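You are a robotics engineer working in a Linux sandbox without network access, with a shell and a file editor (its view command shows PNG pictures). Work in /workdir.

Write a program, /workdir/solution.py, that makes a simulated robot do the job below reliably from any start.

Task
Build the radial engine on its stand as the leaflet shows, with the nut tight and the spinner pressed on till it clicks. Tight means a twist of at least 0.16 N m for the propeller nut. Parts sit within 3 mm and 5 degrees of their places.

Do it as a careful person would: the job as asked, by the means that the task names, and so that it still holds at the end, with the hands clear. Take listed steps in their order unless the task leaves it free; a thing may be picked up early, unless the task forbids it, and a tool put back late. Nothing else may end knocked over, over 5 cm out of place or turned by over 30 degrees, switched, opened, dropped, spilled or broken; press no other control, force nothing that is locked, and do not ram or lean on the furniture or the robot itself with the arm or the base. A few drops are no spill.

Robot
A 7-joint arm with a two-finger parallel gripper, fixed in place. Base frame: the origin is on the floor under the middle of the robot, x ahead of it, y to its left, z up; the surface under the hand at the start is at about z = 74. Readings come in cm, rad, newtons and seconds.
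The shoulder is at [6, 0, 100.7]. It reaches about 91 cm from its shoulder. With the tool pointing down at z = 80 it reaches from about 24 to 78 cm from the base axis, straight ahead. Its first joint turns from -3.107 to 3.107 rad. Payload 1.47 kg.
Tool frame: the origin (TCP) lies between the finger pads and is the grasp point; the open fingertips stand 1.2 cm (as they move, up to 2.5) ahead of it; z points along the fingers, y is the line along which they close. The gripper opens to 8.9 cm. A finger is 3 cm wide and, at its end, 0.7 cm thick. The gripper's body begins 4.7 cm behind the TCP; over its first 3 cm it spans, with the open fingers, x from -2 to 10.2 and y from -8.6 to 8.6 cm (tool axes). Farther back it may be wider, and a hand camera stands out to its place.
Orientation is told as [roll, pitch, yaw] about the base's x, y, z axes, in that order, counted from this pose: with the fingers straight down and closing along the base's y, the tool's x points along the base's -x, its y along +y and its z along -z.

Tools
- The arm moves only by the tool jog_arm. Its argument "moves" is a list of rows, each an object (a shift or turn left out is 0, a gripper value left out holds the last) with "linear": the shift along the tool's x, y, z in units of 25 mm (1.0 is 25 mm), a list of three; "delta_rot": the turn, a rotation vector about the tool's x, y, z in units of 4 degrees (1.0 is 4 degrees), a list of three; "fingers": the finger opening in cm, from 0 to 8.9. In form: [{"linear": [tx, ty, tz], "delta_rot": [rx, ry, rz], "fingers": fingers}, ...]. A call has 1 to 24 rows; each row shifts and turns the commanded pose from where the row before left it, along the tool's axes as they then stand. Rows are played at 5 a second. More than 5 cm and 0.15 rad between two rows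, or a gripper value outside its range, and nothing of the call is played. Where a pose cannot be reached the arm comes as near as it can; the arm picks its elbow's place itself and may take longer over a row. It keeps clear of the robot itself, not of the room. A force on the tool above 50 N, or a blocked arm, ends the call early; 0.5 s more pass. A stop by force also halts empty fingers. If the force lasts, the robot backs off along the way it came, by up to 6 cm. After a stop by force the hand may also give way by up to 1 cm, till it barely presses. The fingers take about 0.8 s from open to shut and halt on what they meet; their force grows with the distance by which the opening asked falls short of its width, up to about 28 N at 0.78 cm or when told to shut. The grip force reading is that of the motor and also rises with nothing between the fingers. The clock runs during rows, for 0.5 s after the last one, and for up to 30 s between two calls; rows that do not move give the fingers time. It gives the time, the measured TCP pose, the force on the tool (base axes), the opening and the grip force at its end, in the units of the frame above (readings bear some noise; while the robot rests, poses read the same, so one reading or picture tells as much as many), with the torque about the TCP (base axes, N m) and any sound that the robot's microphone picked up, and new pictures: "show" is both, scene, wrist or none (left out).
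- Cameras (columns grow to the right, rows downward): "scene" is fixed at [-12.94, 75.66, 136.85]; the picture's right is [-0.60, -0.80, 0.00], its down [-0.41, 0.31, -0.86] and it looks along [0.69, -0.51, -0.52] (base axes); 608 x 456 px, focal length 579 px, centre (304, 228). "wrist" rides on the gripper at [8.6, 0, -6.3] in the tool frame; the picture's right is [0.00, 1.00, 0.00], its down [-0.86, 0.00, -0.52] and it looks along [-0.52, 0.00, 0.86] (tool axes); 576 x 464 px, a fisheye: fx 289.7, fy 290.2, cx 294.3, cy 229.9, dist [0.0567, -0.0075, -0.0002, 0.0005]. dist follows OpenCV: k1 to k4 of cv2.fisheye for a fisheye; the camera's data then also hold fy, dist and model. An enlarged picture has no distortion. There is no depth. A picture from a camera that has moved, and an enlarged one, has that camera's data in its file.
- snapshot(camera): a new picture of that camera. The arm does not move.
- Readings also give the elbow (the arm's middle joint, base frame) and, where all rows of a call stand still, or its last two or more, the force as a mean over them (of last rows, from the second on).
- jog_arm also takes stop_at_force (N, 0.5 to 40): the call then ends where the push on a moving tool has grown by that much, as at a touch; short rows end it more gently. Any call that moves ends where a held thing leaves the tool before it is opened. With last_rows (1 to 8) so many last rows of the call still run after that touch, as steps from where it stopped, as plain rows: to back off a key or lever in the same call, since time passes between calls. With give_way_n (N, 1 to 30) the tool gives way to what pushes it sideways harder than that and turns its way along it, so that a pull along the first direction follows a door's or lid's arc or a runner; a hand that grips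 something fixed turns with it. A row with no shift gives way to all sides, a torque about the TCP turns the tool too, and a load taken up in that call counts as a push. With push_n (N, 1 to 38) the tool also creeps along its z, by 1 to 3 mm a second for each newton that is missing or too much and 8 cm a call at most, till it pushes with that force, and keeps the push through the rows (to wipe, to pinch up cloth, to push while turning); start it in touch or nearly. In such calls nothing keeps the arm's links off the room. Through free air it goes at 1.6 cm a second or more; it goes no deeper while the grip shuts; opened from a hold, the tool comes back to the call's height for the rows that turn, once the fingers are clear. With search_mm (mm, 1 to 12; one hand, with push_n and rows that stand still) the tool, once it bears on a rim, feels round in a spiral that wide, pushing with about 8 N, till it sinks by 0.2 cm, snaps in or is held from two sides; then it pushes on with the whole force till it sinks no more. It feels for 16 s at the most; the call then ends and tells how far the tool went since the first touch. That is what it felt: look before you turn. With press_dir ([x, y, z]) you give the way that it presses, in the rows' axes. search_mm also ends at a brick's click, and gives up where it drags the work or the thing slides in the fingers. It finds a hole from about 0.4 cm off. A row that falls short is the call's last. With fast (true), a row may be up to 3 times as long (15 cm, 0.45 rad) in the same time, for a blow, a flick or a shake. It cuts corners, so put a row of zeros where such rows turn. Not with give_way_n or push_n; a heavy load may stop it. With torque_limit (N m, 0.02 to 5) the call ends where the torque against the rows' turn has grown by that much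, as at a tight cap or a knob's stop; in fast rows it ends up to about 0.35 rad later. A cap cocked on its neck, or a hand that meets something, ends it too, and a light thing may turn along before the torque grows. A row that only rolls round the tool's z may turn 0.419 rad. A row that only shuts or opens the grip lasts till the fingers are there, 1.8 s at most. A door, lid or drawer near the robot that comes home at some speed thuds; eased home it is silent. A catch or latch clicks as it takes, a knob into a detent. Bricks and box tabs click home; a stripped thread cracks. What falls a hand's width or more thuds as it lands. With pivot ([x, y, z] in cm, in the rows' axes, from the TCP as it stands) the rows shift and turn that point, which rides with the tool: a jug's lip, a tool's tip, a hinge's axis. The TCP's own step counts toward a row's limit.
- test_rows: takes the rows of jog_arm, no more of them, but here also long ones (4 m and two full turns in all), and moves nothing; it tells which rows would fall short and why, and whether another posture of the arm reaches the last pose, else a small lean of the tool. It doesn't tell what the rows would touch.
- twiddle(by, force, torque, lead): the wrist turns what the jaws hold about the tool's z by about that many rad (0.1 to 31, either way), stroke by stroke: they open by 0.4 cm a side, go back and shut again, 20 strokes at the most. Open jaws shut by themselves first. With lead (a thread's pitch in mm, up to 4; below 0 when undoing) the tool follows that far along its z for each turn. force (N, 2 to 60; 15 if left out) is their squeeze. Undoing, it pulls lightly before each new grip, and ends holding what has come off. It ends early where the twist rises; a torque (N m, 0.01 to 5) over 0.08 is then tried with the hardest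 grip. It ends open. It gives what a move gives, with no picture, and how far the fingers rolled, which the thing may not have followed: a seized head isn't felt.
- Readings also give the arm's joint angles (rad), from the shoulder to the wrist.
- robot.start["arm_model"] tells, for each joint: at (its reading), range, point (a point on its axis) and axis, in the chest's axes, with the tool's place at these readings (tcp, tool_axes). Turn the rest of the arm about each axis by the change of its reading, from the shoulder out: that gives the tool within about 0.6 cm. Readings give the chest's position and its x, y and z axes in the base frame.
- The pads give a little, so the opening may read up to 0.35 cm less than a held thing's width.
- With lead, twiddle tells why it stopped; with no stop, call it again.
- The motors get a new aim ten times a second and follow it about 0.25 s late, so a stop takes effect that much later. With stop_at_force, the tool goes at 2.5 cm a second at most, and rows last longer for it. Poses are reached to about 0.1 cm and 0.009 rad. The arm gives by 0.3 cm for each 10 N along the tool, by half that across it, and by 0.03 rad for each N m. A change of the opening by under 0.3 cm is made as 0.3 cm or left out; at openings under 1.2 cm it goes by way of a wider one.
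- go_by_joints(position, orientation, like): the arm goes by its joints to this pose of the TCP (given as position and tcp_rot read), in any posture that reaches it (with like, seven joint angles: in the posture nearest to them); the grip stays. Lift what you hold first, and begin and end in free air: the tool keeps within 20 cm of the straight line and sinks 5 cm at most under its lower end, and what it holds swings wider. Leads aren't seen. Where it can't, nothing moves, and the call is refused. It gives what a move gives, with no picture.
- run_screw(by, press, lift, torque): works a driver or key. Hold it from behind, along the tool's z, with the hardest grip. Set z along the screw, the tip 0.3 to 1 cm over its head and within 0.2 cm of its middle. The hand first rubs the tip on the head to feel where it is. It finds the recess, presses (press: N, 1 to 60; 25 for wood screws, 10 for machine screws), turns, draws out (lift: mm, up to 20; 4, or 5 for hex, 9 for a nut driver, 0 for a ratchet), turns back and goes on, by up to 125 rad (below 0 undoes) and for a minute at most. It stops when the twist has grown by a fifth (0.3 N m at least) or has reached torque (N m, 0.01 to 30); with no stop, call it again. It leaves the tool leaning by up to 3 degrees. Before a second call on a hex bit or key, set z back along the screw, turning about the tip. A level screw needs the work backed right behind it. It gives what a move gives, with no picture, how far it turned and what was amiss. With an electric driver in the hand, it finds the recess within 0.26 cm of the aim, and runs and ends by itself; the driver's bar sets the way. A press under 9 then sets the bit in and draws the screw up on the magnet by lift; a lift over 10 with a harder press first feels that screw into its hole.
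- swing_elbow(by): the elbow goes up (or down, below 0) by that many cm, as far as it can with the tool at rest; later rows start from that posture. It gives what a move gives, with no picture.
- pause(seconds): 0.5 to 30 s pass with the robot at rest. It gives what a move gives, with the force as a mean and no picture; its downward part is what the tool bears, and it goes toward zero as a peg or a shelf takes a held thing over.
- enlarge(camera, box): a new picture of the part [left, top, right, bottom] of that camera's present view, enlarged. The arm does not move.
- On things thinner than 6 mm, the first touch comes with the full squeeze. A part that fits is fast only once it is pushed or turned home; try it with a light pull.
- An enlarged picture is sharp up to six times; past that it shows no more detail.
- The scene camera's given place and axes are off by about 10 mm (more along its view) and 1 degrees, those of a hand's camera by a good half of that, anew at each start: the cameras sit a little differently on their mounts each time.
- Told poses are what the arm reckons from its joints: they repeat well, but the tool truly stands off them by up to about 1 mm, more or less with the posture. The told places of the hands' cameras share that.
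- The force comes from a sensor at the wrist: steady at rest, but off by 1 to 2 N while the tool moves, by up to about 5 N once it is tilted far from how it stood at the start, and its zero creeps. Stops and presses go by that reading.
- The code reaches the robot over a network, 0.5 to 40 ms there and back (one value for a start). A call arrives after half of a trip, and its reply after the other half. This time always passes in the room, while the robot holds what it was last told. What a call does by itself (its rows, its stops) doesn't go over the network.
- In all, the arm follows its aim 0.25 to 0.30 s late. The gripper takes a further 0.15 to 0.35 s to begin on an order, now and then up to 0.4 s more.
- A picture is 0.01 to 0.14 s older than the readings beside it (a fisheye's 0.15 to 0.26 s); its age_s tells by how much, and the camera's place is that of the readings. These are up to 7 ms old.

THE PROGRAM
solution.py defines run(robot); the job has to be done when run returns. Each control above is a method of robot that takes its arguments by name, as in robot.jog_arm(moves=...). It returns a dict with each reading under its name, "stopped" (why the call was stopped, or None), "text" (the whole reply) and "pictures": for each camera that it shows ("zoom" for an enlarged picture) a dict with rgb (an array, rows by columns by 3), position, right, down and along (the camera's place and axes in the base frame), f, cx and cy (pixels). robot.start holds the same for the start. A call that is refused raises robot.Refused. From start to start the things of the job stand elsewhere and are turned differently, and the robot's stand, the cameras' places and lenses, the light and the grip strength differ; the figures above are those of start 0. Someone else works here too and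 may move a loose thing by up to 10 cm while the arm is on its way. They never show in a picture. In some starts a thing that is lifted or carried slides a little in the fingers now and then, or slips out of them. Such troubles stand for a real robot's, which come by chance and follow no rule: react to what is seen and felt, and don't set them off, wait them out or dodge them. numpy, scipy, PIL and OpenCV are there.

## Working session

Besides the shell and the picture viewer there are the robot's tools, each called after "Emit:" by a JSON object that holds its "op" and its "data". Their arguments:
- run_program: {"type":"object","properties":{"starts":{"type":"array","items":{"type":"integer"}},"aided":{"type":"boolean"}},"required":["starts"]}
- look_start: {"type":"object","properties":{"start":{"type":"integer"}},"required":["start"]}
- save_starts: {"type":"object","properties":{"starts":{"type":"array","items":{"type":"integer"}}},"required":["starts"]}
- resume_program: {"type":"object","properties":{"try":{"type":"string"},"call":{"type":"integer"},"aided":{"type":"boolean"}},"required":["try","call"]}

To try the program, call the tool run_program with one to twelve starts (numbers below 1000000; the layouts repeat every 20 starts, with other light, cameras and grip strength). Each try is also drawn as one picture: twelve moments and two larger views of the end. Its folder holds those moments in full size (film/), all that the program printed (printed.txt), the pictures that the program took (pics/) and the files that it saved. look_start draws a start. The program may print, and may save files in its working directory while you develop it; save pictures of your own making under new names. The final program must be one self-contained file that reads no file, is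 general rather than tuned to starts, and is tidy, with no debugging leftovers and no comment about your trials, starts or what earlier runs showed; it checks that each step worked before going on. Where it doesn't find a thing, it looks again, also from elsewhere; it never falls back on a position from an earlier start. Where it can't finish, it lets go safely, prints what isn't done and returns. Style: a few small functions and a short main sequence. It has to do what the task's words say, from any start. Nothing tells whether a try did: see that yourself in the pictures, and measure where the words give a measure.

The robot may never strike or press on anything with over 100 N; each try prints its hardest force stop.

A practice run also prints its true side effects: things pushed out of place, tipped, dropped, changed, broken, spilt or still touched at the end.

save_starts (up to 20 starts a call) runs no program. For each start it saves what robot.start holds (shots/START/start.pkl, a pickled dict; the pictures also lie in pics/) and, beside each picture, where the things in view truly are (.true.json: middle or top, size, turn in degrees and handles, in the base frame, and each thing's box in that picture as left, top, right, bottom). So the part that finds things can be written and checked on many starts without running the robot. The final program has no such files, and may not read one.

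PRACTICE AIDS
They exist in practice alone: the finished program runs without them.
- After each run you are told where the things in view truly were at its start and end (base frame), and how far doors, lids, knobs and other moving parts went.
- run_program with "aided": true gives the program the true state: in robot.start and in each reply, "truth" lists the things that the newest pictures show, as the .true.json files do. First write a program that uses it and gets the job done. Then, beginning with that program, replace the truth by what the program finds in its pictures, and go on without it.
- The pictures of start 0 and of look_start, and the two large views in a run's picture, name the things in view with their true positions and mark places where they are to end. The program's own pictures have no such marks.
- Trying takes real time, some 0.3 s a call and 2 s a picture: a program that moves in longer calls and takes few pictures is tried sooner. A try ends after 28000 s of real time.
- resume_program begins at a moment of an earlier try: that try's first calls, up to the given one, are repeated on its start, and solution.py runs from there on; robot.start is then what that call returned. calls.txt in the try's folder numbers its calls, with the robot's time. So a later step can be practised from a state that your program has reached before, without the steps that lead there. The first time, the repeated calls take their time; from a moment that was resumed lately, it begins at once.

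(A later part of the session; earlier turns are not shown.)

```bash
cd /workdir; cat src/c_vision.py
```

```text
# ---------------------------------------------------------------- pictures

class View:
    """A picture and its camera. mount corrects the told place of the camera."""

    def __init__(self, picture, mount=np.eye(4)):
        self.picture, self.rgb = picture, picture["rgb"]
        axes = Rotation.from_matrix(np.transpose([picture[k] for k in ("right", "down", "along")]))
        self.told = frame(picture["position"], axes.as_rotvec())
        self.pose = self.told @ mount
        self.focal = np.array([picture["f"], picture.get("fy", picture["f"])])
        self.centre = np.array([picture["cx"], picture["cy"]]) - 0.5
        self.fisheye = picture.get("model") == "fisheye"
        self.log = cv2.GaussianBlur(np.log(self.rgb.astype(np.float32) + 25), (0, 0), 0.8)

    @property
    def eye(self):
        return self.pose[:3, 3]

    def project(self, points, pose=None):
        local = apply(inv(self.pose if pose is None else pose), points)
        if not self.fisheye:
            return local[..., :2] / np.maximum(local[..., 2:], 1e-3) * self.focal + self.centre
        angle = np.arctan2(norm(local[..., :2], axis=-1, keepdims=True), local[..., 2:])
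        bent = angle * np.polyval([*self.picture["dist"][::-1], 1], angle ** 2)
        return unit(local[..., :2]) * bent * self.focal + self.centre

    def rays(self, pixels):
        flat = (np.asarray(pixels, float) - self.centre) / self.focal
        if self.fisheye:
            flat = cv2.fisheye.undistortPoints(flat[None], np.eye(3), np.asarray(self.picture["dist"]))[0]
        return unit(np.c_[flat, np.ones(len(flat))]) @ self.pose[:3, :3].T

    def shows(self, pixels, border=3):
        height, width = self.rgb.shape[:2]
        return ((pixels > border) & (pixels < [width - border, height - border])).all(-1)

    def scale(self, point):
        """Pixels per cm at point."""
        return self.focal[0] / apply(inv(self.pose), point)[2]

    def outline(self, points, directions):
        """Pixels and unit normals of edge points."""
        pixels = self.project(points)
        return pixels, unit(self.project(points + 0.01 * directions) - pixels)[:, ::-1] * [-1, 1]

    def nearest_edges(self, pixels, normals, reach):
        """How far along each normal the picture has an edge, and how clear it is (0 to 1)."""
        steps = np.arange(-int(2 * reach) - 3, int(2 * reach) + 4)
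        sideways = normals[:, None, ::-1] * [1, -1] * np.array([-2, 0, 2])[:, None]
        grid = pixels[:, None, None] + normals[:, None, None] * steps[:, None, None] + sideways[:, None]
        profile = sample(self.log, grid.reshape(len(pixels), -1, 2)).reshape(len(pixels), -1, 3, 3).mean(2)
        slope = norm(profile[:, 2:] - profile[:, :-2], axis=2)
        left, middle, right, steps = slope[:, :-2], slope[:, 1:-1], slope[:, 2:], steps[2:-2]
        peak = (middle >= left) & (middle > right)
        best = (peak * middle / (middle + 0.12) * np.exp(-0.5 * (steps / reach) ** 2)).argmax(1)
        left, middle, right, peak = (a[np.arange(len(best)), best] for a in (left, middle, right, peak))
        fraction = np.clip(0.5 * (left - right) / np.minimum(left - 2 * middle + right, -1e-6), -0.5, 0.5)
        return steps[best] + fraction, peak * middle ** 2 / (middle ** 2 + 0.06 ** 2)


def sample(image, pixels):
    pixels = pixels.astype(np.float32)
    return cv2.remap(image, pixels[..., 0], pixels[..., 1], cv2.INTER_LINEAR, borderMode=cv2.BORDER_REPLICATE)


def moved(pose, change, axes, centre):
    """pose, shifted and turned about centre (in its own axes) by six numbers in the given axes."""
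    pivot = frame(apply(pose, centre))
    return pivot @ frame(axes @ change[:3], axes @ change[3:]) @ inv(pivot) @ pose


def refine(view, shape, guess, spread, axes=np.eye(3), screens=(), reach=0.2):
    """Fits a shape's edges to a picture, starting within about reach of the truth.

    spread says how far the pose may differ from the guess, along and about the axes.
    Returns the pose and the share of the edges that were found (0 to 1).
    """
    change, quality = np.zeros(6), 0.0
    scale = view.scale(apply(guess, shape.middle))
    finest = max(1.2, 0.02 * scale)

    def pose(change):
        return moved(guess, change, axes, shape.middle)

    for count, width in enumerate(np.r_[np.geomspace(max(reach * scale, finest), finest, 9), finest, finest]):
        if count % 4 == 0:
            points, directions = shape.edges(pose(change), view.eye, screens)
            inside = view.shows(view.project(apply(pose(change), points)))
            points, directions = points[inside], directions[inside]
            if len(points) < 20:
                return guess, 0.0
        pixels, normals = view.outline(apply(pose(change), points), directions @ pose(change)[:3, :3].T)
        offsets, clear = view.nearest_edges(pixels, normals, width)
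        slopes = np.array([((view.project(apply(pose(change + d), points)) - pixels) * normals).sum(1) / 1e-4
                           for d in np.eye(6) * 1e-4])
        weights = clear / (1 + (1.5 * offsets / width) ** 2) / width ** 2
        prior = 1 / np.square(np.maximum(spread, 1e-5))
        change += np.linalg.solve(slopes * weights @ slopes.T + np.diag(prior),
                                  slopes * weights @ offsets - prior * change)
        quality = np.mean(clear * np.exp(-0.5 * (offsets / max(1.2, 0.03 * scale)) ** 2))
    return pose(change), quality


def slide(view, shape, guesses, radius, plane=(0, 0, 1), screens=(), keep=4):
    """Slides the guesses by up to radius (down and across the picture); yields the best fits, moved within plane."""
    shrink = min(1.0, 14 / view.scale(guesses[0][:3, 3]))
    small = cv2.resize(view.log, None, fx=shrink, fy=shrink, interpolation=cv2.INTER_AREA)
    dx, dy = (cv2.Sobel(small, cv2.CV_32F, *order) / 4 for order in ((1, 0), (0, 1)))
    strength = np.sqrt((dx ** 2 + dy ** 2).sum(2))
    span = (np.multiply(radius, (1, 1)) * shrink * view.scale(guesses[0][:3, 3])).astype(int) + 1
    maps = []
    for angle in np.arange(8) * PI / 8:
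        along = norm(dx * np.cos(angle) + dy * np.sin(angle), axis=2)
        response = ((along / (strength + 1e-6)) ** 4 - 0.25) * strength / (strength + 0.12)
        maps.append(np.pad(cv2.GaussianBlur(response, (0, 0), 0.7), span[:, None]))
    windows = np.lib.stride_tricks.sliding_window_view(np.array(maps), 2 * span + 1, axis=(1, 2))
    peaks = []
    for guess in guesses:
        points, directions = shape.edges(guess, view.eye, screens)
        pixels, normals = view.outline(apply(guess, points), directions @ guess[:3, :3].T)
        inside = view.shows(pixels, 1 / shrink + 1)
        if inside.sum() < 20:
            continue
        marks = np.c_[np.round(heading(normals.T) * 8 / PI) % 8, (pixels[:, ::-1] + 0.5) * shrink]
        marks = np.unique(marks[inside].astype(int), axis=0)
        score = windows[tuple(marks.T)].sum(0) / np.sqrt(len(marks))
        peaks += [(score[tuple(cell)], guess, (cell - span)[::-1] / shrink)
                  for cell in np.argwhere(score == cv2.dilate(score, np.ones((3, 3))))]
    for _, guess, step in sorted(peaks, key=lambda peak: -peak[0])[:keep]:
        middle = apply(guess, shape.middle)
        ray = view.rays([view.project(middle) + step])[0]
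        yield frame(view.eye + ray * ((middle - view.eye) @ plane) / (ray @ plane) - middle) @ guess


def best_fit(view, shape, guesses, radius, spread, axes=np.eye(3), screens=()):
    """The best pose near any of the guesses, and its quality. Guesses slide square to the axes' z."""
    fits = [(guesses[0], 0.0)]
    for span in (radius, np.minimum(radius, 0.6)):
        starts = slide(view, shape, guesses, span, axes[:, 2], screens)
        fits += [refine(view, shape, start, spread, axes, screens, reach=0.12) for start in starts]
        fits.sort(key=lambda fit: -fit[1])
        guesses = [fits[0][0]]
    return fits[0]


def calibrate(views, stands, doubt):
    """A correction (of about doubt cm) of the camera's seat, and the stand's pose, that agree with all views of it."""
    marks = np.vstack([Turned.circle(3.3, POST_TOP, 3), Turned.circle(5.5, 1.8, 6), [[0, 0, SHAFT_TOP]] * 8])
    seen = [view.project(apply(stand, marks)) for view, stand in zip(views, stands)]

    def stand(x):
        return frame((x[0], x[1], TABLE + x[2]), (0, 0, x[3]))

    def errors(x):
        misses = [view.project(apply(stand(x), marks), view.pose @ frame(x[4:7], x[7:])) - pixels
                  for view, pixels in zip(views, seen)]
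        return np.r_[np.ravel(misses) / 3, x[2] / 0.1, x[4:7] / doubt, x[7:] * 50 / doubt]

    fit = least_squares(errors, np.r_[stands[0][:2, 3], 0, heading(stands[0][:, 0]), np.zeros(6)], loss="soft_l1")
    return frame(fit.x[4:7], fit.x[7:]), stand(fit.x), 3 * np.sqrt(np.mean(fit.fun[:-7] ** 2))


# ---------------------------------------------------------------- the map of the table

def tones(ratio):
    """Lightness and two hues from colours relative to the table top."""
    mix = np.array([[0.33, 0.34, 0.33], [1.0, -1.0, 0.0], [0.5, 0.5, -1.0]])
    return ((ratio - 1) @ mix.T).astype(np.float32)


def grid(pose, xs, ys):
    return apply(pose, np.stack(np.meshgrid(xs, ys, 0, indexing="ij"), -1)[:, :, 0])


def stitch(views, places, screens, treat):
    """The treated views, laid over the places; each place is taken from the steepest view of it."""
    total, weights = 0, 1e-30
    for view in views:
        pixels = view.project(places)
        usable = view.shows(pixels) & (pixels[..., 1] < view.centre[1] + 40)
        usable &= norm(pixels - view.centre, axis=-1) < 300
        for screen in screens:
            usable &= ~screen.hides(places, view.eye)
        slant = norm(places[..., :2] - view.eye[:2], axis=-1) / (view.eye[2] - TABLE)
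        weight = (usable * np.exp(-6 * slant ** 2))[..., None]
        total, weights = total + weight * treat(sample(view.rgb, pixels)), weights + weight
    return (total / weights).astype(np.float32)


def find_front(views):
    """The table's front edge, as a pose whose x points onto the table."""
    middle = np.mean([view.eye for view in views], 0)
    places = grid(shift(middle[0], middle[1], TABLE), *[np.arange(-60, 60, 0.4)] * 2)
    light = np.log(stitch(views, places, [], lambda image: image).mean(2) + 1)
    slopes = np.stack(np.gradient(np.where(light > 0, light, np.nan)), -1)
    steep = norm(slopes, axis=-1) > 0.04
    points, brighter, best = places[steep][:, :2], unit(slopes[steep]), (0, None)
    for yaw in heading(middle) + np.arange(-1.4, 1.4, 0.005):
        inward = np.array([np.cos(yaw), np.sin(yaw)])
        counts, depths = np.histogram(points[brighter @ inward > 0.9] @ inward, np.arange(0, middle[:2] @ inward, 0.4))
        counts = counts[1:] + counts[:-1]
        if len(counts) and counts.max() > best[0]:
            best = counts.max(), turn(z=yaw) @ shift(depths[counts.argmax() + 1], np.cross([*inward, 0], middle)[2], TABLE)
    return best[1] if best[0] > 100 else None


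class TableMap:
    """The table from above, without what the screens hide."""
    CELL = 0.2

    def __init__(self, views, front, screens=()):
        self.front = front
        self.places = grid(front @ shift(z=1), np.arange(0.6, 62, self.CELL), np.arange(-70, 70, self.CELL))
        self.tones = stitch(views, self.places, screens, self.against_table)
        self.open = norm(self.places[..., :2] - SHOULDER[:2], axis=-1) < 92

    @staticmethod
    def against_table(image):
        coarse = cv2.resize(image, None, fx=0.25, fy=0.25, interpolation=cv2.INTER_AREA)
        return tones((image + 8.0) / (cv2.resize(cv2.medianBlur(coarse, 29), image.shape[1::-1]) + 8.0))

    def likeness(self, shape, pose):
        """For each cell, how much it looks like the shape lying there in that pose (up to 1)."""
        points = apply(pose, shape.skin)
        order = np.argsort(points[:, 2])
        cells = np.round(points[order, :2] / self.CELL).astype(int)
        half = np.abs(cells).max() + 6
        template, window = np.zeros((2 * half + 1,) * 2 + (3,), np.float32), np.zeros((2 * half + 1,) * 2, np.float32)
        template[tuple((cells + half).T)], window[tuple((cells + half).T)] = tones(shape.colours[order]), 1
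        template = cv2.GaussianBlur(template, (0, 0), 0.8)
        window = cv2.dilate(window, cv2.getStructuringElement(cv2.MORPH_ELLIPSE, (11, 11)))
        common = cv2.filter2D(self.tones[..., 0], -1, template[..., 0], borderType=cv2.BORDER_CONSTANT)
        for k in (1, 2):
            common += cv2.filter2D(self.tones[..., k], -1, template[..., k], borderType=cv2.BORDER_CONSTANT)
        energy = cv2.filter2D((self.tones ** 2).sum(2), -1, window, borderType=cv2.BORDER_CONSTANT)
        return 2 * common / (energy + (template ** 2).sum())

    def bores(self):
        """For each cell, how much darker it is than all round it."""
        light = cv2.GaussianBlur(self.tones[..., 0], (0, 0), 0.8)
        ring = cv2.circle(np.zeros((9, 9), np.uint8), (4, 4), 4, 1)
        return 4 * (cv2.erode(light, ring) - light)

    def wipe(self, points, margin=1.0):
        """Takes a known thing off the map."""
        near = (norm(self.places - points.mean(0), axis=-1) < 25)
        near[near] = cKDTree(points[:, :2]).query(self.places[near][:, :2])[0] < margin
        self.tones[near], self.open[near] = 0, False

    def find(self, shape, period=0, count=1, doubted=()):
        """The likeliest (likeness, pose) of a shape that looks the same after each period of turn."""
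        yaws = np.arange(0, period, 0.7 / shape.box.high[0]) if period else [0.0]
        scores = np.array([self.bores() if shape.pale else self.likeness(shape, turn(z=yaw)) for yaw in yaws])
        best, found = scores.max(0), []
        trust = 0.7 ** sum(norm(self.places[..., :2] - place[:2], axis=-1) < 2 for place in doubted)
        for _ in range(count):
            cell = np.unravel_index((best * (best > 0.55) * trust * self.open).argmax(), best.shape)
            yaw = heading(self.front[:, 0]) + yaws[scores[:, *cell].argmax()]
            if best[cell] > 0.55 and self.open[cell]:
                found.append((best[cell], shift(*self.places[cell][:2], TABLE) @ turn(z=yaw)))
                self.wipe(apply(found[-1][1], shape.cloud))
        return found


def raised_points(views):
    """Points well above the table, from features that two views share."""
    sift, matcher, found = cv2.SIFT_create(), cv2.BFMatcher(), [np.zeros((0, 3))]
    features = []
    for view in views:
        grey = cv2.resize(cv2.cvtColor(view.rgb, cv2.COLOR_RGB2GRAY), None, fx=2, fy=2, interpolation=cv2.INTER_CUBIC)
        keys, codes = sift.detectAndCompute(cv2.normalize(grey, None, 0, 255, cv2.NORM_MINMAX), None)
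        if len(keys) > 10:
            features.append((view.eye, view.rays([np.divide(key.pt, 2) - 0.25 for key in keys]), codes))
    for (eye, rays, codes), (eye2, rays2, codes2) in combinations(features, 2):
        pairs = [(a.queryIdx, a.trainIdx) for a, b in matcher.knnMatch(codes, codes2, k=2)
                 if a.distance < 0.75 * b.distance]
        if not pairs:
            continue
        one, two = rays[[a for a, _ in pairs]], rays2[[b for _, b in pairs]]
        cross = np.cross(one, two)
        depth = (np.cross(eye2 - eye, two) * cross).sum(1) / np.maximum((cross ** 2).sum(1), 1e-9)
        points = eye + one * depth[:, None]
        good = (np.abs(unit(cross) @ (eye2 - eye)) < 0.5) & (norm(cross, axis=1) > 0.12) & (depth > 15)
        found.append(points[good & (points[:, 2] > TABLE + 2) & (points[:, 2] < TABLE + 32)])
    return np.vstack(found)


def find_leaflet(views):
    """The leaflet as a block that leans away from the views, or None."""
    points = raised_points(views) - [0, 0, TABLE]
    outward = heading(np.mean([view.eye for view in views], 0))
    best, pose = [], None
    for yaw in outward + np.arange(-1.4, 1.4, 0.01):
        board = turn(z=yaw) @ turn(y=LEAFLET_LEAN)
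        local = apply(inv(board), points)
        near = np.abs(local[:, :1] - local[:, 0]) < 0.5
        if near.any() and near.sum(1).max() > len(best):
            best, pose = local[near[near.sum(1).argmax()]], board
    if len(best) < 30:
        return None
    depth, side, _ = np.median(best, 0)
    pose = shift(z=TABLE) @ pose @ shift(depth, side, depth * np.tan(LEAFLET_LEAN))
    across = np.arange(-40, 40, 0.1)
    row = stitch(views, grid(pose @ turn(y=-PI / 2), np.arange(1.5, 9, 0.2), across), [], lambda image: image)
    light = np.log(row.mean(2) + 1)
    darker = np.median(np.minimum(np.roll(light, 4, 1), np.roll(light, -4, 1)) - light, axis=0).clip(0, 0.05)
    rules = (np.abs(across[:, None] - LEAFLET_RULES) < 0.15).any(1)
    return LEAFLET.at(pose @ shift(y=across[np.correlate(darker, rules, "same").argmax()]))
```

```bash
cd /workdir; cat dev/debug.py dev/t15.py dev/sum.sh dev/resume.sh dev/sub.py; cat dev/x5.py
```

```text
# ---- debug hooks
import pickle, time as _time
np.set_printoptions(suppress=True, linewidth=220, precision=2)
_S = dict(n=0, arm=None, truth=None, bench=None)
_NAMES = {'cylinder': 'engine cylinder', 'propeller': 'two-blade propeller'}
_log = open('log.txt', 'w')
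def _p(*a):
    arm = _S['arm']
    print(f"[{_S['n']} t{arm.reply['clock'] if arm and hasattr(arm, 'reply') else 0:.0f}]", *a, file=_log, flush=True)
class _Robot:
    def __init__(s, robot): s.r = robot; s.start = robot.start; s.Refused = robot.Refused; _S['truth'] = robot.start.get('truth')
    def __getattr__(s, name):
        f = getattr(s.r, name)
        def g(**k):
            r = f(**k); _S['n'] += 1
            if r.get('pictures'): _S['truth'] = r.get('truth'); _S['pic'] = _S['n']; _S['npic'] = _S.get('npic', 0) + 1
            if name == 'go_by_joints' or name == 'enlarge': _S['seen'] = {}
            if name == 'snapshot': _S.setdefault('seen', {}).update({(t['name'], *np.round(t['centre'])): t for t in r.get('truth') or []})
            if r.get('stopped') and 'as much as was asked' not in r['stopped']: _p('  STOP', name, r['stopped'][:160], r.get('position'), 'F', r.get('force'))
            extra = [l for l in r['text'].split('\n') if l.split(':')[0] not in ('clock', 'position', 'tcp_rot', 'force', 'moment', 'grip_width', 'finger_force', 'joint angles', 'elbow', 'chest position', 'chest axes', 'mean force') and not l.startswith(('joints allow', 'stops so far')) and l != r.get('stopped')]
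            if extra and not r.get('pictures') and name != 'pause' and not all(e.startswith('mean') for e in extra): _p('  TEXT', name, ' | '.join(extra)[:400])
            return r
        return g
_init = Arm.__init__
def _i(self, robot): _S['arm'] = self; _init(self, _Robot(robot))
Arm.__init__ = _i
def _truth(shape, pose):
    kind = [k for k in ORDER if k.shape is shape]
    if not kind or not _S['truth']: return ''
    c = apply(pose, shape.middle)
    T = [t for t in _S['truth'] if t['name'] == _NAMES.get(kind[0].name, kind[0].name)]
    if not T: return 'no truth'
    t = min(T, key=lambda t: norm(c - t['centre']))
    return f"err {c - t['centre']} yaw {np.degrees(wrap(heading(pose[:, 0]) - np.radians(t['yaw']), kind[0].period)) if kind[0].period else 0:.1f} truetilt {t.get('tilt')}"
_best = best_fit
def best_fit(view, shape, guesses, radius, spread, axes=np.eye(3), screens=()):
    pose, q = _best(view, shape, guesses, radius, spread, axes, screens)
    g = guesses[len(guesses) // 2]
    name = ([k.name for k in ORDER if k.shape is shape] + ['stand'])[0]
    _p(f"  fit {name} q={q:.2f} d={axes.T @ (apply(pose, shape.middle) - apply(g, shape.middle))} r(deg)={np.degrees(axes.T @ g[:3, :3] @ turn_between(g, pose))}", _truth(shape, pose))
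    pickle.dump(dict(pic=_S['pic'], npic=_S['npic'], mount=_S['arm'].mount, name=name, guesses=guesses, radius=radius, spread=spread, axes=axes, tool=_S['arm'].pose, width=_S['arm'].width, pose=pose, q=q, truth=_S['truth']), open('fits.pkl', 'ab'))
    return pose, q
def _trace(name, show=lambda r, *a: ''):
    f = globals().get(name)
    if f is None: return
    def g(*a, **k):
        t = _time.process_time()
        try: r = f(*a, **k)
        except Trouble as e:
            if not hasattr(e, 'told'):
                e.told = 1; _p(name, 'TROUBLE', e, _st())
            raise
        _p(name, f'({_time.process_time() - t:.1f}s)', show(r, *a)); return r
    globals()[name] = g
def _st():
    a = _S['arm']; return f"post {posture(a.pose)} w {a.width} q {np.array(a.reply['joint angles'])} F {a.reply['force']}"
_trace('calibrate', lambda r, *a: f"mount {r[0][:3, 3]} {turn_between(np.eye(4), r[0]) * 1000} stand {r[1][:3, 3]} {np.degrees(heading(r[1][:, 0])):.2f} err {r[2]:.2f}")
def _fp(r, bench, *a):
    _p('  TRUTH', ' '.join(f"{t['name'][-9:]}{t['centre']}/{t.get('tilt')}" for t in _S.get('seen', {}).values()))
    _S['bench'] = bench; pickle.dump(dict(front=bench.front, stand=bench.stand, mount=_S['arm'].mount, leaflet=(bench.leaflet.low, bench.leaflet.high, bench.leaflet.pose), loose=[(p.kind.name, p.pose) for p in bench.loose]), open('bench.pkl', 'ab'))
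    return ' '.join(f"{p.kind.name[:11]}{p.pose[:2, 3].round(1)}" for p in bench.loose)
_trace('find_parts', _fp)
_trace('take', lambda r, *a: a[2].kind.name + ' ' + _st())
_trace('set_down', lambda r, *a: _st())
_trace('clear_hand', lambda r, *a: _st())
_trace('withdraw', lambda r, *a: _st())
_trace('sink', lambda r, *a: f'{r} goal {a[2]:.2f} h {height(a[0], a[1]):.2f}')
_trace('tighten')
_trace('click_on')
_trace('plan_lift', lambda r, *a: f'aside {distance(r[0], r[1]) * (len(r) > 2):.1f} {len(r)}')
_trace('lower', lambda r, *a: f'h {height(a[0], a[2]):.2f}')
_trace('take_stock')
_trace('enter', lambda r, *a: _st())
_trace('install', lambda r, *a: '=====' + a[2].name)

_feel = Arm.feel
def _f(self, pose, *a, **k):
    r = _feel(self, pose, *a, **k)
    if VERBOSE or not r: _p('    feel', r, 'left', self.pose[:3, 3] - pose[:3, 3], 'F', self.reply['force'], 'M', self.reply['moment'])
    return r
Arm.feel = _f
VERBOSE = False
def _dump(bench, arm):
    return dict(n=_S['n'], bearing=bench.bearing, front=bench.front, stand=bench.stand, mount=arm.mount, leaflet=(bench.leaflet.low, bench.leaflet.high, bench.leaflet.pose), loose=[(p.kind.name, p.pose) for p in bench.loose], built=[(p.kind.name, p.pose) for p in bench.built], start=arm.robot.start['pictures']['wrist'], camera=arm.camera)
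_inst = install
def install(arm, bench, kind):
    pickle.dump(_dump(bench, arm), open('points.pkl', 'ab')); _p('CHECKPOINT', kind.name)
    return _inst(arm, bench, kind)
def restore(robot, run, n):
    import glob
    with open(glob.glob(f'/workdir/runs/{run}*')[0] + '/points.pkl', 'rb') as f:
        while (d := pickle.load(f))['n'] != n: pass
    robot.start['pictures'] = {'wrist': d['start']}
    arm = Arm(robot); arm.mount, arm.camera = d['mount'], d['camera']; _S['n'] = n
    K = {k.name: k for k in ORDER}
    bench = Bench(d['bearing']); bench.front, bench.stand = d['front'], d['stand']; bench.leaflet = Block(*d['leaflet'][:2], pose=d['leaflet'][2])
    bench.loose = [Part(K[a], b) for a, b in d['loose']]; bench.built = [Part(K[a], b) for a, b in d['built']]
    return arm, bench
from fits import *
import re
rows=[]
for d in sorted(glob.glob('/workdir/runs/02[27]_*')):
    R=[]
    with open(d+'/fits.pkl','rb') as f:
        while True:
            try: R.append(pickle.load(f))
            except EOFError: break
    L=open(d+'/log.txt').read().split('\n')
    C=[r for r in R if r['name']=='cylinder']
    for i,r in enumerate(C):
        if abs(r['pose'][2,3]-77.6)<0.4 and r['q']>0.6 and i and C[i-1]['pose'][2,3]>80:
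            seat=r['guesses'][len(r['guesses'])//2]; j=i-1
            while C[j-1]['pose'][2,3]>80: j-=1
            h=C[j]
            k=[n for n,l in enumerate(L) if l.startswith(f"[{h['pic']} ") and 'fit cyl' in l][0]
            left=[];F=[]
            for l in L[k+1:]:
                if 'feel False' not in l: break
                left.append([float(x) for x in re.search(r'left \[(.*?)\]',l)[1].split()]); F.append(eval(re.search(r'F (\[.*?\])',l)[1]))
            s=seat[:3,:3].T@np.sum(left,0) if left else np.zeros(3)
            foot=apply(inv(seat)@r['pose'],(-2.67,0,1.2))-[-2.67,0,1.2]
            hold=inv(h['pose'])@h['tool']
            rows.append([len(left),*s[:2],*foot[:2],left[0][2] if left else 0,posture(h['tool'])[3],np.degrees(turn_between(UPRIGHT,hold)[1]),int(d.split('start')[1])])
A=np.array(rows); np.save('/tmp/A.npy',A)
print(len(A),'placed foot mean',A[:,3:5].mean(0),A[:,3:5].std(0))
for n in (0,1,2,3):
    B=A[A[:,0]==n] if n<3 else A[A[:,0]>=3]
    print(n,len(B),'shift',B[:,1:3].mean(0),B[:,1:3].std(0),'foot',B[:,3:5].mean(0),B[:,3:5].std(0),'first',B[:,5].mean().round(2),'swing',B[:,7].mean().round(2))
for s in np.unique(A[:,8]): 
    B=A[A[:,8]==s]; print(int(s),B[:,0].astype(int),B[:,1].sum().round(2),B[:,2].sum().round(2), B[:,3].mean().round(2))
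for a in np.arange(-3.2,3.2,0.8):
    B=A[(A[:,6]>a)&(A[:,6]<a+.8)]; print(round(a,1),len(B),(B[:,0]>0).mean().round(2),B[B[:,0]>0,1:3].mean(0))
#!/bin/bash
# sum.sh RUN: troubles of each start
for d in /workdir/runs/$1_*; do echo "== $(basename $d): $(grep -c '=====' $d/log.txt) built; $(tail -1 $d/printed.txt | cut -c1-100)"; grep -E "TROUBLE|  STOP|heard: [^s]" $d/log.txt | grep -v "twist at the wrist" | sed 's/ post \[.*//; s/; the commanded pose is now the measured one//' | cut -c1-150 | head -${2:-8}; done
#!/bin/bash
# resume.sh RUN CALL [COUNT]: builds a solution that goes on from a checkpoint
cat > /workdir/dev/xr.py <<EOT
def run(robot):
    arm, bench = restore(robot, '$1', $2)
    try:
        for kind in ORDER[len(bench.built):][:${3:-99}]:
            persist(arm, bench, kind)
    except Trouble as e:
        print('gave up', e)
EOT
bash /workdir/dev/build.sh dev/debug.py dev/xr.py
def sub(path, old, new):
    path='/workdir/src/'+path if '/' not in path else path
    s=open(path).read(); assert s.count(old)==1,(path,old,s.count(old)); open(path,'w').write(s.replace(old,new))
def subfn(path, first, after, new):
    path='/workdir/src/'+path
    s=open(path).read(); a=s.index(first); b=s.index(after,a+1) if after else len(s); open(path,'w').write(s[:a]+new+s[b:])
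_sk = sink
def sink(arm, part, goal, *a, **k):
    def off(): return (inv(part.pose) @ arm.pose @ inv(part.hold))
    def s(): return f"foot {apply(off(), (-2.67, 0, 0)) - [-2.67, 0, 0]} turn {turn_between(np.eye(4), off()) * 1000}"
    if goal == 1.5: _p('  before', s(), 'spin', posture(arm.pose)[3].round(2))
    r = _sk(arm, part, goal, *a, **k)
    if goal in (1.5, 0.2): _p('  after', s(), 'F', part.pose[:3, :3].T @ arm.reply['force'])
    return r
def run(robot):
    arm, bench = restore(robot, '027_start35', 88)
    for _ in range(7): install(arm, bench, CYLINDER)
```

View /workdir/start0/pics/000_scene.png

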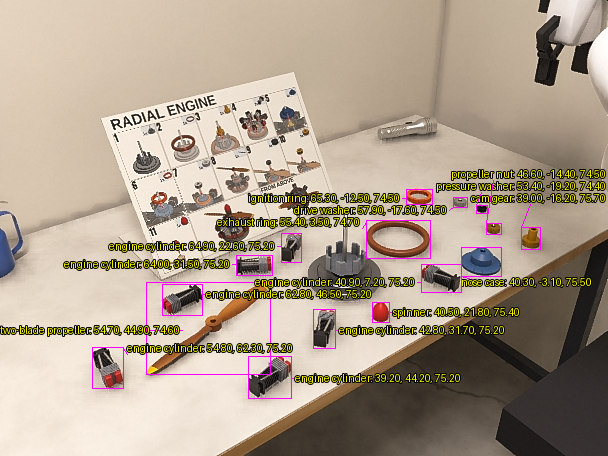

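```bash
cd /workdir; python3 - <<'E'
import glob,re,collections
C=collections.defaultdict(list)
for d in sorted(glob.glob('runs/027_*')):
    kind=None;n=0
    for l in open(d+'/log.txt'):
        if 'CHECKPOINT' in l: kind=l.split('CHECKPOINT')[1].strip(); n=0
        elif 'feel False' in l: n+=1
        elif '] sink' in l:
            m=re.search(r'(True|False) goal (\S+) h (\S+)',l)
            if m and n: C[(kind,m[1],m[2])].append(n)
            n=0
        elif 'STOP' not in l and 'TEXT' not in l: n=0
for k in sorted(C): print(k,sorted(C[k]))
E
grep -n "sticks" runs/02[27]*/log.txt | cut -c1-150
```

```text
('cam gear', 'True', '3.20') [1, 2]
('cam gear', 'True', '3.35') [3]
('cam gear', 'True', '9.80') [1]
('cylinder', 'False', '0.20') [5]
('cylinder', 'False', '1.50') [5, 5, 6, 6, 10, 12]
('cylinder', 'True', '0.60') [5]
('cylinder', 'True', '1.50') [1, 1, 1, 1, 1, 1, 1, 1, 1, 1, 2, 2, 2, 2, 2, 2, 2, 3, 3, 3, 3, 4, 4, 4, 4, 5, 6, 6, 6, 6, 8]
('drive washer', 'True', '2.00') [1, 1, 3]
('drive washer', 'True', '4.40') [1]
('nose case', 'True', '2.15') [6]
('nose case', 'True', '2.30') [1, 1]
('propeller', 'True', '0.60') [1, 1]
('propeller nut', 'True', '1.30') [1, 1, 1]
('spinner', 'False', '0.30') [4, 4, 4, 4, 4]
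('spinner', 'True', '0.30') [1]
runs/027_start30/log.txt:169:[309 t536] lower TROUBLE the cylinder sticks post [ 0.82 61.3  81.02  1.82  0.   -0.04] w 2.48 q [ 1.14  0.69 -0.41  1.59
```

```bash
cd /workdir; grep -B8 -A8 "sink (.*False goal 0.30" runs/027_*/log.txt | cut -c1-190 | grep -v STOP | head -50; sed -n 140,172p runs/027_start30/log.txt | cut -c1-170
```

```text
runs/027_start35/log.txt-[512 t978]   fit spinner q=0.81 d=[-0.08 -0.04 -0.  ] r(deg)=[-0.  0.  0.] err [0.01 0.01 0.05] yaw 0.0 truetilt 0
runs/027_start35/log.txt-[517 t985] take (0.0s) spinner post [ 0.15 32.47 76.73 -0.11 -0.   -0.  ] w 2.76 q [ 0.07 -0.02  0.08  2.77 -0.01  0.39 -0.1 ] F [0.2, -0.4, 0.4]
runs/027_start35/log.txt-[517 t985] plan_lift (0.0s) aside 0.0 3
runs/027_start35/log.txt-[521 t992]   fit spinner q=0.88 d=[-0.06  0.1  -0.01] r(deg)=[ 0.27 -0.1  -0.  ] err [ 0.03 -0.08  0.04] yaw 0.0 truetilt 1
runs/027_start35/log.txt-[524 t996]     feel False left [ 0.01 -0.01  0.51] F [-0.2, -0.6, 0.5] M [0.06, 0.02, 0.0]
runs/027_start35/log.txt-[525 t997]     feel False left [-0.01  0.    0.52] F [0.1, -0.5, 0.3] M [0.05, 0.03, 0.01]
runs/027_start35/log.txt-[526 t998]     feel False left [ 0.   -0.01  0.51] F [0.2, -0.5, 0.4] M [0.05, 0.01, 0.0]
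runs/027_start35/log.txt-[527 t1000]     feel False left [-0.01 -0.01  0.48] F [0.2, -0.4, 0.1] M [0.04, 0.0, 0.0]
runs/027_start35/log.txt:[527 t1000] sink (0.0s) False goal 0.30 h 0.78
runs/027_start35/log.txt-[530 t1003]   fit spinner q=0.88 d=[ 0.01 -0.    0.02] r(deg)=[ 0.01 -0.21 -0.  ] err [ 0.01 -0.    0.  ] yaw 0.0 truetilt 0
runs/027_start35/log.txt-[533 t1007] sink (0.0s) True goal 0.30 h 0.28
runs/027_start35/log.txt-[533 t1007] enter (0.7s) post [ 0.41 50.23 90.28 -0.12 -0.01  0.01] w 2.76 q [ 0.22  0.17  0.21  2.03 -0.05  0.94 -0.08] F [0.0, -0.5, 0.0]
runs/027_start35/log.txt-[534 t1008]     feel False left [-0.03  0.01  0.22] F [0.1, -0.5, 0.5] M [0.06, 0.01, 0.01]
runs/027_start35/log.txt-[542 t1023]     feel False left [0.16 0.05 1.33] F [0.1, -0.4, 1.5] M [0.04, 0.03, 0.01]
runs/027_start35/log.txt-[547 t1031]   TEXT jog_arm heard: snap
runs/027_start35/log.txt-[549 t1035] click_on (0.1s) 
runs/027_start35/log.txt-[551 t1036]   fit spinner q=0.84 d=[ 0.   -0.01  0.05] r(deg)=[ 0.86 -1.82  0.  ] err [ 0.04  0.01 -0.  ] yaw 0.0 truetilt 0
--
runs/027_start37/log.txt-[624 t1229]   fit spinner q=0.81 d=[-0.    0.09 -0.  ] r(deg)=[ 0. -0.  0.] err [0.07 0.13 0.05] yaw 0.0 truetilt 0
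runs/027_start37/log.txt-[629 t1236] take (0.0s) spinner post [ 0.88 61.27 76.71 -0.17  0.    0.  ] w 2.75 q [ 0.61  0.76  0.33  1.59 -0.3   0.84  0.01] F [0.3, -0.9, 0.0]
runs/027_start37/log.txt-[629 t1236] plan_lift (0.0s) aside 0.0 3
runs/027_start37/log.txt-[633 t1242]   fit spinner q=0.90 d=[-0.08  0.05  0.01] r(deg)=[-0.18  0.18  0.01] err [ 0.09  0.05 -0.01] yaw 0.0 truetilt 0
runs/027_start37/log.txt-[636 t1246]     feel False left [-0.03  0.01  0.47] F [-0.4, -1.2, 0.2] M [0.09, 0.02, 0.0]
runs/027_start37/log.txt-[637 t1247]     feel False left [0.02 0.01 0.44] F [-0.2, -1.0, 0.0] M [0.11, 0.01, 0.0]
runs/027_start37/log.txt-[638 t1248]     feel False left [-0.01 -0.01  0.43] F [-0.5, -0.6, -0.1] M [0.05, -0.05, 0.0]
runs/027_start37/log.txt-[639 t1249]     feel False left [-0.01 -0.01  0.41] F [-0.4, -1.1, 0.0] M [0.11, -0.01, 0.0]
runs/027_start37/log.txt:[639 t1249] sink (0.0s) False goal 0.30 h 0.71
runs/027_start37/log.txt-[642 t1253]   fit spinner q=0.89 d=[ 0.   -0.01  0.03] r(deg)=[ 0.09 -0.06 -0.  ] err [ 0.09  0.03 -0.02] yaw 0.0 truetilt 0
runs/027_start37/log.txt-[645 t1257]     feel False left [-0.    0.03  0.42] F [-0.2, -1.2, 0.1] M [0.13, 0.02, 0.0]
runs/027_start37/log.txt-[646 t1258]     feel False left [ 0.   -0.01  0.42] F [-0.3, -1.1, 0.0] M [0.09, 0.0, 0.0]
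runs/027_start37/log.txt-[647 t1259]     feel False left [0.   0.   0.41] F [0.1, -1.0, -0.2] M [0.15, 0.01, 0.0]
runs/027_start37/log.txt-[648 t1260]     feel False left [-0.01 -0.01  0.4 ] F [-0.1, -1.0, -0.1] M [0.06, 0.05, 0.0]
runs/027_start37/log.txt:[648 t1260] sink (0.0s) False goal 0.30 h 0.70
runs/027_start37/log.txt-[651 t1263]   fit spinner q=0.89 d=[ 0.   -0.01 -0.01] r(deg)=[-0.01 -0.04 -0.  ] err [0.06 0.1  0.01] yaw 0.0 truetilt 0
runs/027_start37/log.txt-[654 t1267]     feel False left [-0.02  0.01  0.54] F [0.2, -1.0, 0.3] M [0.13, 0.06, 0.01]
runs/027_start37/log.txt-[655 t1268]     feel False left [-0.01 -0.01  0.53] F [-0.4, -1.1, 0.5] M [0.08, 0.04, 0.01]
runs/027_start37/log.txt-[656 t1269]     feel False left [0.   0.   0.53] F [0.1, -1.0, 0.0] M [0.15, 0.04, 0.0]
runs/027_start37/log.txt-[657 t1270]     feel False left [-0.01  0.    0.52] F [-0.1, -0.9, 0.0] M [0.1, 0.03, 0.01]
runs/027_start37/log.txt:[657 t1270] sink (0.0s) False goal 0.30 h 0.82
runs/027_start37/log.txt-[660 t1274]   fit spinner q=0.89 d=[ 0.01 -0.03  0.02] r(deg)=[ 0.04 -0.16 -0.  ] err [ 0.02  0.1  -0.09] yaw 0.0 truetilt 0
runs/027_start37/log.txt-[663 t1278]     feel False left [0.02 0.01 0.49] F [0.1, -0.7, -0.1] M [0.09, 0.02, 0.0]
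runs/027_start37/log.txt-[664 t1279]     feel False left [0.   0.   0.49] F [0.1, -0.9, 0.3] M [0.07, 0.03, 0.0]
runs/027_start37/log.txt-[665 t1280]     feel False left [0.   0.   0.48] F [0.1, -0.3, -0.3] M [0.05, 0.01, 0.0]
runs/027_start37/log.txt-[666 t1281]     feel False left [-0.01 -0.01  0.48] F [-0.2, -1.2, 0.1] M [0.09, 0.0, 0.0]
runs/027_start37/log.txt:[666 t1281] sink (0.0s) False goal 0.30 h 0.78
runs/027_start37/log.txt-[669 t1284]   fit spinner q=0.89 d=[0.   0.04 0.02] r(deg)=[ 0.03 -0.21  0.  ] err [ 0.07  0.1  -0.05] yaw 0.0 truetilt 1
runs/027_start37/log.txt-[672 t1288] sink (0.0s) True goal 0.30 h 0.31
runs/027_start37/log.txt-[672 t1288] enter (1.2s) post [ 1.07 49.94 90.39 -0.24  0.01  0.01] w 2.75 q [ 0.56  0.19  0.54  2.03 -0.1   0.94 -0.17] F [0.4, -0.2, -0.4]
runs/027_start37/log.txt-[673 t1290]     feel False left [0.   0.   0.12] F [0.2, -0.6, 0.8] M [0.1, 0.01, 0.01]
runs/027_start37/log.txt-[681 t1299]   TEXT jog_arm heard: snap
[270 t484] lower (0.0s) h -0.01
[276 t492]   fit cylinder q=0.79 d=[-0.03  0.04 -0.08] r(deg)=[-0.24 -0.53 -0.02] err [-0.12  0.06 -0.  ] yaw -0.5 truetilt 2
[276 t492] install (1.8s) =====cylinder
[276 t492] CHECKPOINT cylinder
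[280 t498]   fit cylinder q=0.74 d=[-0.86  0.13 -0.  ] r(deg)=[ -0.     0.   -13.14] err [-0.04  0.04 -0.  ] yaw 0.3 truetilt 0
[285 t506] take (0.0s) cylinder post [ 0.63 49.95 76.82  2.42 -0.    0.  ] w 2.48 q [ 1.24  0.51 -0.62  2.1   0.47  0.67  2.09] F [0.4, -0.4, 0.1]
[285 t506] plan_lift (0.0s) aside 0.0 3
[289 t512]   fit cylinder q=0.78 d=[ 0.08  0.03 -0.03] r(deg)=[0.06 0.24 0.53] err [-0.06 -0.03  0.08] yaw -0.6 truetilt 0
[292 t516]     feel False left [ 0.06 -0.07  0.61] F [1.3, -1.7, 0.5] M [0.05, 0.02, -0.02]
[293 t517]     feel False left [0.04 0.01 0.57] F [0.7, -1.4, 0.5] M [0.04, 0.03, -0.01]
[294 t518]     feel False left [ 0.01 -0.01  0.54] F [0.3, -1.1, 0.3] M [0.06, 0.01, 0.0]
[295 t520]     feel False left [ 0.02 -0.03  0.49] F [0.4, -0.9, -0.1] M [0.08, 0.04, 0.01]
[296 t521]     feel False left [0.03 0.02 0.51] F [0.6, -0.6, 0.2] M [0.06, 0.03, -0.02]
[297 t522]     feel False left [-0.01 -0.06  0.43] F [0.4, -0.3, -0.3] M [0.04, 0.04, 0.0]
[298 t523] sink (0.0s) True goal 1.50 h 1.61
[298 t523] enter (0.3s) post [ 0.82 61.31 81.92  1.81  0.   -0.03] w 2.48 q [ 1.15  0.68 -0.42  1.58  0.36  0.94  1.59] F [0.1, -0.7, 1.1]
[298 t523] sink (0.0s) True goal 2.00 h 1.61
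[299 t525]     feel False left [-0.02  0.02  0.49] F [0.4, -0.1, -0.7] M [0.05, 0.0, -0.09]
[300 t526]     feel False left [0.01 0.   0.46] F [0.1, -0.6, 0.3] M [0.09, 0.03, -0.1]
[301 t527]     feel False left [ 0.01 -0.03  0.41] F [0.1, -0.1, 0.3] M [0.0, 0.04, -0.09]
[302 t528]     feel False left [ 0.   -0.01  0.37] F [0.2, -0.2, 0.2] M [0.03, 0.03, -0.11]
[303 t529]     feel False left [-0.01  0.01  0.36] F [0.1, -0.1, 0.3] M [0.01, 0.04, -0.11]
[304 t530] sink (0.0s) True goal 0.60 h 0.92
[305 t531]     feel False left [-0.02 -0.01  0.61] F [-0.3, -0.1, -0.1] M [-0.05, 0.03, -0.19]
[306 t533]     feel False left [0.01 0.01 0.6 ] F [-0.1, 0.0, 0.5] M [-0.03, 0.02, -0.22]
[307 t534]     feel False left [0.   0.   0.58] F [0.1, 0.2, 0.8] M [-0.05, 0.04, -0.23]
[308 t535]     feel False left [-0.01  0.02  0.54] F [0.0, 0.4, 0.8] M [-0.06, 0.01, -0.23]
[309 t536]     feel False left [0.   0.   0.52] F [-0.1, 0.4, 0.8] M [-0.06, -0.03, -0.25]
[309 t536] sink (0.0s) False goal 0.20 h 0.72
[309 t536] lower TROUBLE the cylinder sticks post [ 0.82 61.3  81.02  1.82  0.   -0.04] w 2.48 q [ 1.14  0.69 -0.41  1.59  0.36  0.92  1.59] F [-0.1, 0.4, 0.8]
[310 t536]   TEXT swing_elbow out of reach, approached as far as the arm can: row 1
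[314 t552]     feel False left [ 0.06 -0.04  0.1 ] F [0.6, -0.4, 0.6] M [0.08, 0.06, 0.0]
[317 t556] set_down (0.0s) post [ 0.67 60.72 84.78  1.81  0.    0.  ] w 4.08 q [ 0.87  0.59 -0.25  1.59  0.17  0.98  1.71] F [0.2, -0.2, -0.1]
```

```bash
cd /workdir; grep -E "before|after|feel False" runs/031_start35/log.txt | cut -c1-170; cd dev; python3 t15.py | tail -40
```

```text
[103 t189]   before foot [-0.04  0.    2.7 ] turn [3.01 0.92 2.31] spin -0.43
[104 t191]   after foot [ 0.04 -0.04  1.53] turn [3.01 0.92 2.31] F [ 0.3   0.11 -0.1 ]
[106 t194]   after foot [ 0.04 -0.01  0.21] turn [3.01 0.92 2.31] F [0.59 0.22 0.2 ]
[107 t196]     feel False left [ 0.01 -0.01  0.67] F [-0.1, 0.2, 1.2] M [-0.08, 0.01, 0.0]
[128 t225]   before foot [0.04 0.03 2.72] turn [-1.95  0.31  2.11] spin -1.26
[129 t228]   after foot [0.01 0.01 1.4 ] turn [-1.95  0.31  2.11] F [0.34 0.13 0.  ]
[131 t230]   after foot [ 0.02 -0.01  0.22] turn [-1.95  0.31  2.11] F [0.31 0.03 0.1 ]
[132 t232]     feel False left [ 0.04 -0.01  0.61] F [-0.1, 0.0, 1.2] M [-0.08, 0.0, -0.01]
[153 t261]   before foot [0.05 0.03 2.69] turn [ 1.31 -7.93 -3.49] spin 0.36
[154 t263]   after foot [0.05 0.04 1.52] turn [-0.71 -5.95 -3.5 ] F [-0.1  0.2  0.2]
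[156 t266]   after foot [0.04 0.02 0.13] turn [-0.71 -5.95 -3.5 ] F [ 0.1  0.2 -0.1]
[157 t268]     feel False left [0.01 0.03 0.66] F [-0.2, 0.0, 1.0] M [-0.03, 0.05, 0.0]
[178 t301]   before foot [-0.01 -0.05  2.66] turn [-2.79 -4.24  3.04] spin 1.16
[179 t303]   after foot [0.04 0.01 1.51] turn [-0.76 -6.2   1.03] F [2.61 0.22 1.  ]
[181 t306]   after foot [ 0.05 -0.02  0.17] turn [-0.79 -4.2   3.03] F [2.73 0.38 1.  ]
[182 t308]     feel False left [0.01 0.04 0.62] F [0.9, -0.9, 1.4] M [0.04, 0.03, -0.02]
[204 t342]     feel False left [-0.05  0.04  0.48] F [-0.1, -0.6, 1.7] M [-0.01, 0.09, 0.04]
[223 t372]   before foot [-0.07 -0.01  2.69] turn [ 4.5   2.42 -1.77] spin 2.07
[224 t374]   after foot [0.02 0.01 1.45] turn [ 3.53  0.4  -2.74] F [ 1.09  0.15 -0.1 ]
[226 t377]   after foot [-0.01 -0.02  0.18] turn [ 4.5   2.41 -4.77] F [1.24 1.31 0.6 ]
[227 t378]     feel False left [0.01 0.   0.58] F [-0.3, -0.8, 1.1] M [-0.03, -0.02, -0.01]
[264 t437]   before foot [-0.04 -0.04  2.76] turn [-8.54  1.01  0.37] spin -2.18
[265 t440]     feel False left [-0.05 -0.    0.6 ] F [-1.2, 0.3, 0.1] M [0.03, 0.05, -0.03]
[266 t441]   after foot [ 0.05 -0.05  1.64] turn [-6.52 -0.97  0.36] F [2.78 0.68 1.5 ]
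[268 t443]   after foot [ 0.04 -0.02  0.29] turn [-7.52 -0.99  2.36] F [2.33 0.01 1.4 ]
[269 t445]     feel False left [ 0.   -0.01  0.67] F [-0.7, 0.0, 1.2] M [0.0, -0.02, -0.02]
[307 t506]   before foot [ 0.   -0.02  2.68] turn [-4.13  1.38  3.91] spin 3.08
[308 t508]     feel False left [-0.05 -0.01  0.77] F [-0.4, -0.8, 0.4] M [0.05, 0.0, -0.01]
[309 t509]     feel False left [-0.01  0.01  0.79] F [-0.3, -0.6, 0.7] M [0.04, 0.02, -0.01]
[310 t510]     feel False left [-0.02 -0.01  0.71] F [-0.4, -0.6, 0.5] M [0.04, -0.03, -0.01]
[311 t512]     feel False left [-0.02  0.01  0.7 ] F [0.1, -0.6, 0.5] M [0.05, -0.01, -0.01]
[312 t513]     feel False left [-0.02 -0.01  0.63] F [0.2, -0.6, 0.4] M [0.06, -0.02, -0.01]
[313 t514]     feel False left [ 0.   -0.02  0.62] F [0.3, -0.9, 0.7] M [0.06, -0.01, -0.02]
[313 t514]   after foot [ 0.09 -0.01  2.16] turn [-0.27 15.44 -3.14] F [0.12 0.94 0.7 ]
[318 t519]   before foot [-0.08 -0.    2.69] turn [-0.82  4.57 -3.55] spin 3.09
[319 t521]     feel False left [-0.04  0.02  0.57] F [-0.1, -0.7, 0.9] M [0.05, 0.01, 0.0]
[320 t522]     feel False left [-0.01 -0.01  0.56] F [0.2, -0.7, 0.1] M [0.03, 0.0, -0.01]
[321 t523]     feel False left [-0.01 -0.01  0.54] F [0.1, -0.6, 0.3] M [0.04, 0.01, -0.02]
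[322 t525]   after foot [ 0.01 -0.01  1.54] turn [-0.9  10.57 -1.55] F [0.17 0.36 0.3 ]
[324 t527]     feel False left [-0.02 -0.03  0.14] F [-0.1, -0.8, 1.4] M [0.06, -0.02, -0.01]
[325 t528]   after foot [-0.01  0.02  0.37] turn [-0.92 13.57 -2.55] F [1.11 0.69 3.  ]
[326 t529]     feel False left [-0.01  0.    0.94] F [-0.2, -0.9, 1.5] M [0.08, -0.02, -0.01]
154 placed foot mean [-0.04  0.  ] [0.05 0.03]
0 95 shift [0. 0.] [0. 0.] foot [-0.04  0.  ] [0.04 0.03] first 0.0 swing -0.89
1 19 shift [0.07 0.01] [0.06 0.04] foot [-0.03  0.  ] [0.05 0.03] first 0.55 swing -0.72
2 7 shift [ 0.11 -0.  ] [0.04 0.01] foot [-0.07 -0.  ] [0.04 0.02] first 0.67 swing 0.02
3 33 shift [ 0.14 -0.  ] [0.09 0.06] foot [-0.04 -0.  ] [0.05 0.03] first 0.73 swing -0.62
5 [0 0 0 0 1 0 6] 0.23 -0.09 -0.04
6 [3 0 0 6 0 0 4] 0.41 0.03 -0.02
9 [0 0 0 0 0 8 3] 0.35 -0.06 -0.05
11 [0 0 0 0 0 7 1 1] 0.37 0.11 -0.07
12 [0 5 0 0 0 0 0] 0.11 -0.08 -0.04
13 [0 0 0 0 6 5 1] 0.22 0.04 -0.05
14 [0 0 0 1 0 0 4] 0.31 0.04 -0.03
16 [0 0 1 0 1 6 4] 0.47 -0.12 -0.03
18 [0 1 1 1 0 3 3] 0.47 0.06 -0.07
19 [ 0 10  0  0  0  1] 0.32 0.03 0.01
30 [0 0 0 0 5 0 0] 0.11 0.02 -0.0
31 [0 1 0 0 0 6 3] 0.35 0.0 -0.02
32 [2 8 0 0 0 1 2] 0.49 -0.09 -0.04
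33 [ 0  0  0  0 12  1  1] 0.4 0.08 -0.06
34 [1 0 0 4 0 2 5] -0.1 0.14 -0.04
35 [0 0 0 0 1 4 4] 0.39 0.09 -0.06
36 [0 0 0 0 2 0 2] 0.28 0.01 -0.05
37 [0 0 0 0 1 6 1] 0.27 -0.09 -0.01
38 [0 0 0 0 0 3 6] 0.31 -0.09 -0.04
39 [0 0 0 0 0 4 3] 0.29 0.04 -0.05
40 [0 0 0 0 0 0 2] 0.1 0.01 -0.05
41 [ 0  0  0 10  5  2  6] 0.51 -0.02 -0.06
-3.2 9 0.78 [ 0.12 -0.02]
-2.4 19 0.89 [ 0.14 -0.03]
-1.6 22 0.14 [ 0.12 -0.01]
-0.8 22 0.05 [-0.06  0.  ]
-0.0 22 0.0 [nan nan]
0.8 22 0.18 [0.15 0.01]
1.6 19 0.53 [0.12 0.03]
2.4 19 0.89 [0.08 0.03]/workdir/dev/t15.py:34: RuntimeWarning: Mean of empty slice.
  B=A[(A[:,6]>a)&(A[:,6]<a+.8)]; print(round(a,1),len(B),(B[:,0]>0).mean().round(2),B[B[:,0]>0,1:3].mean(0))
numpy/_core/_methods.py:136: RuntimeWarning: invalid value encountered in divide
  ret = um.true_divide(
```

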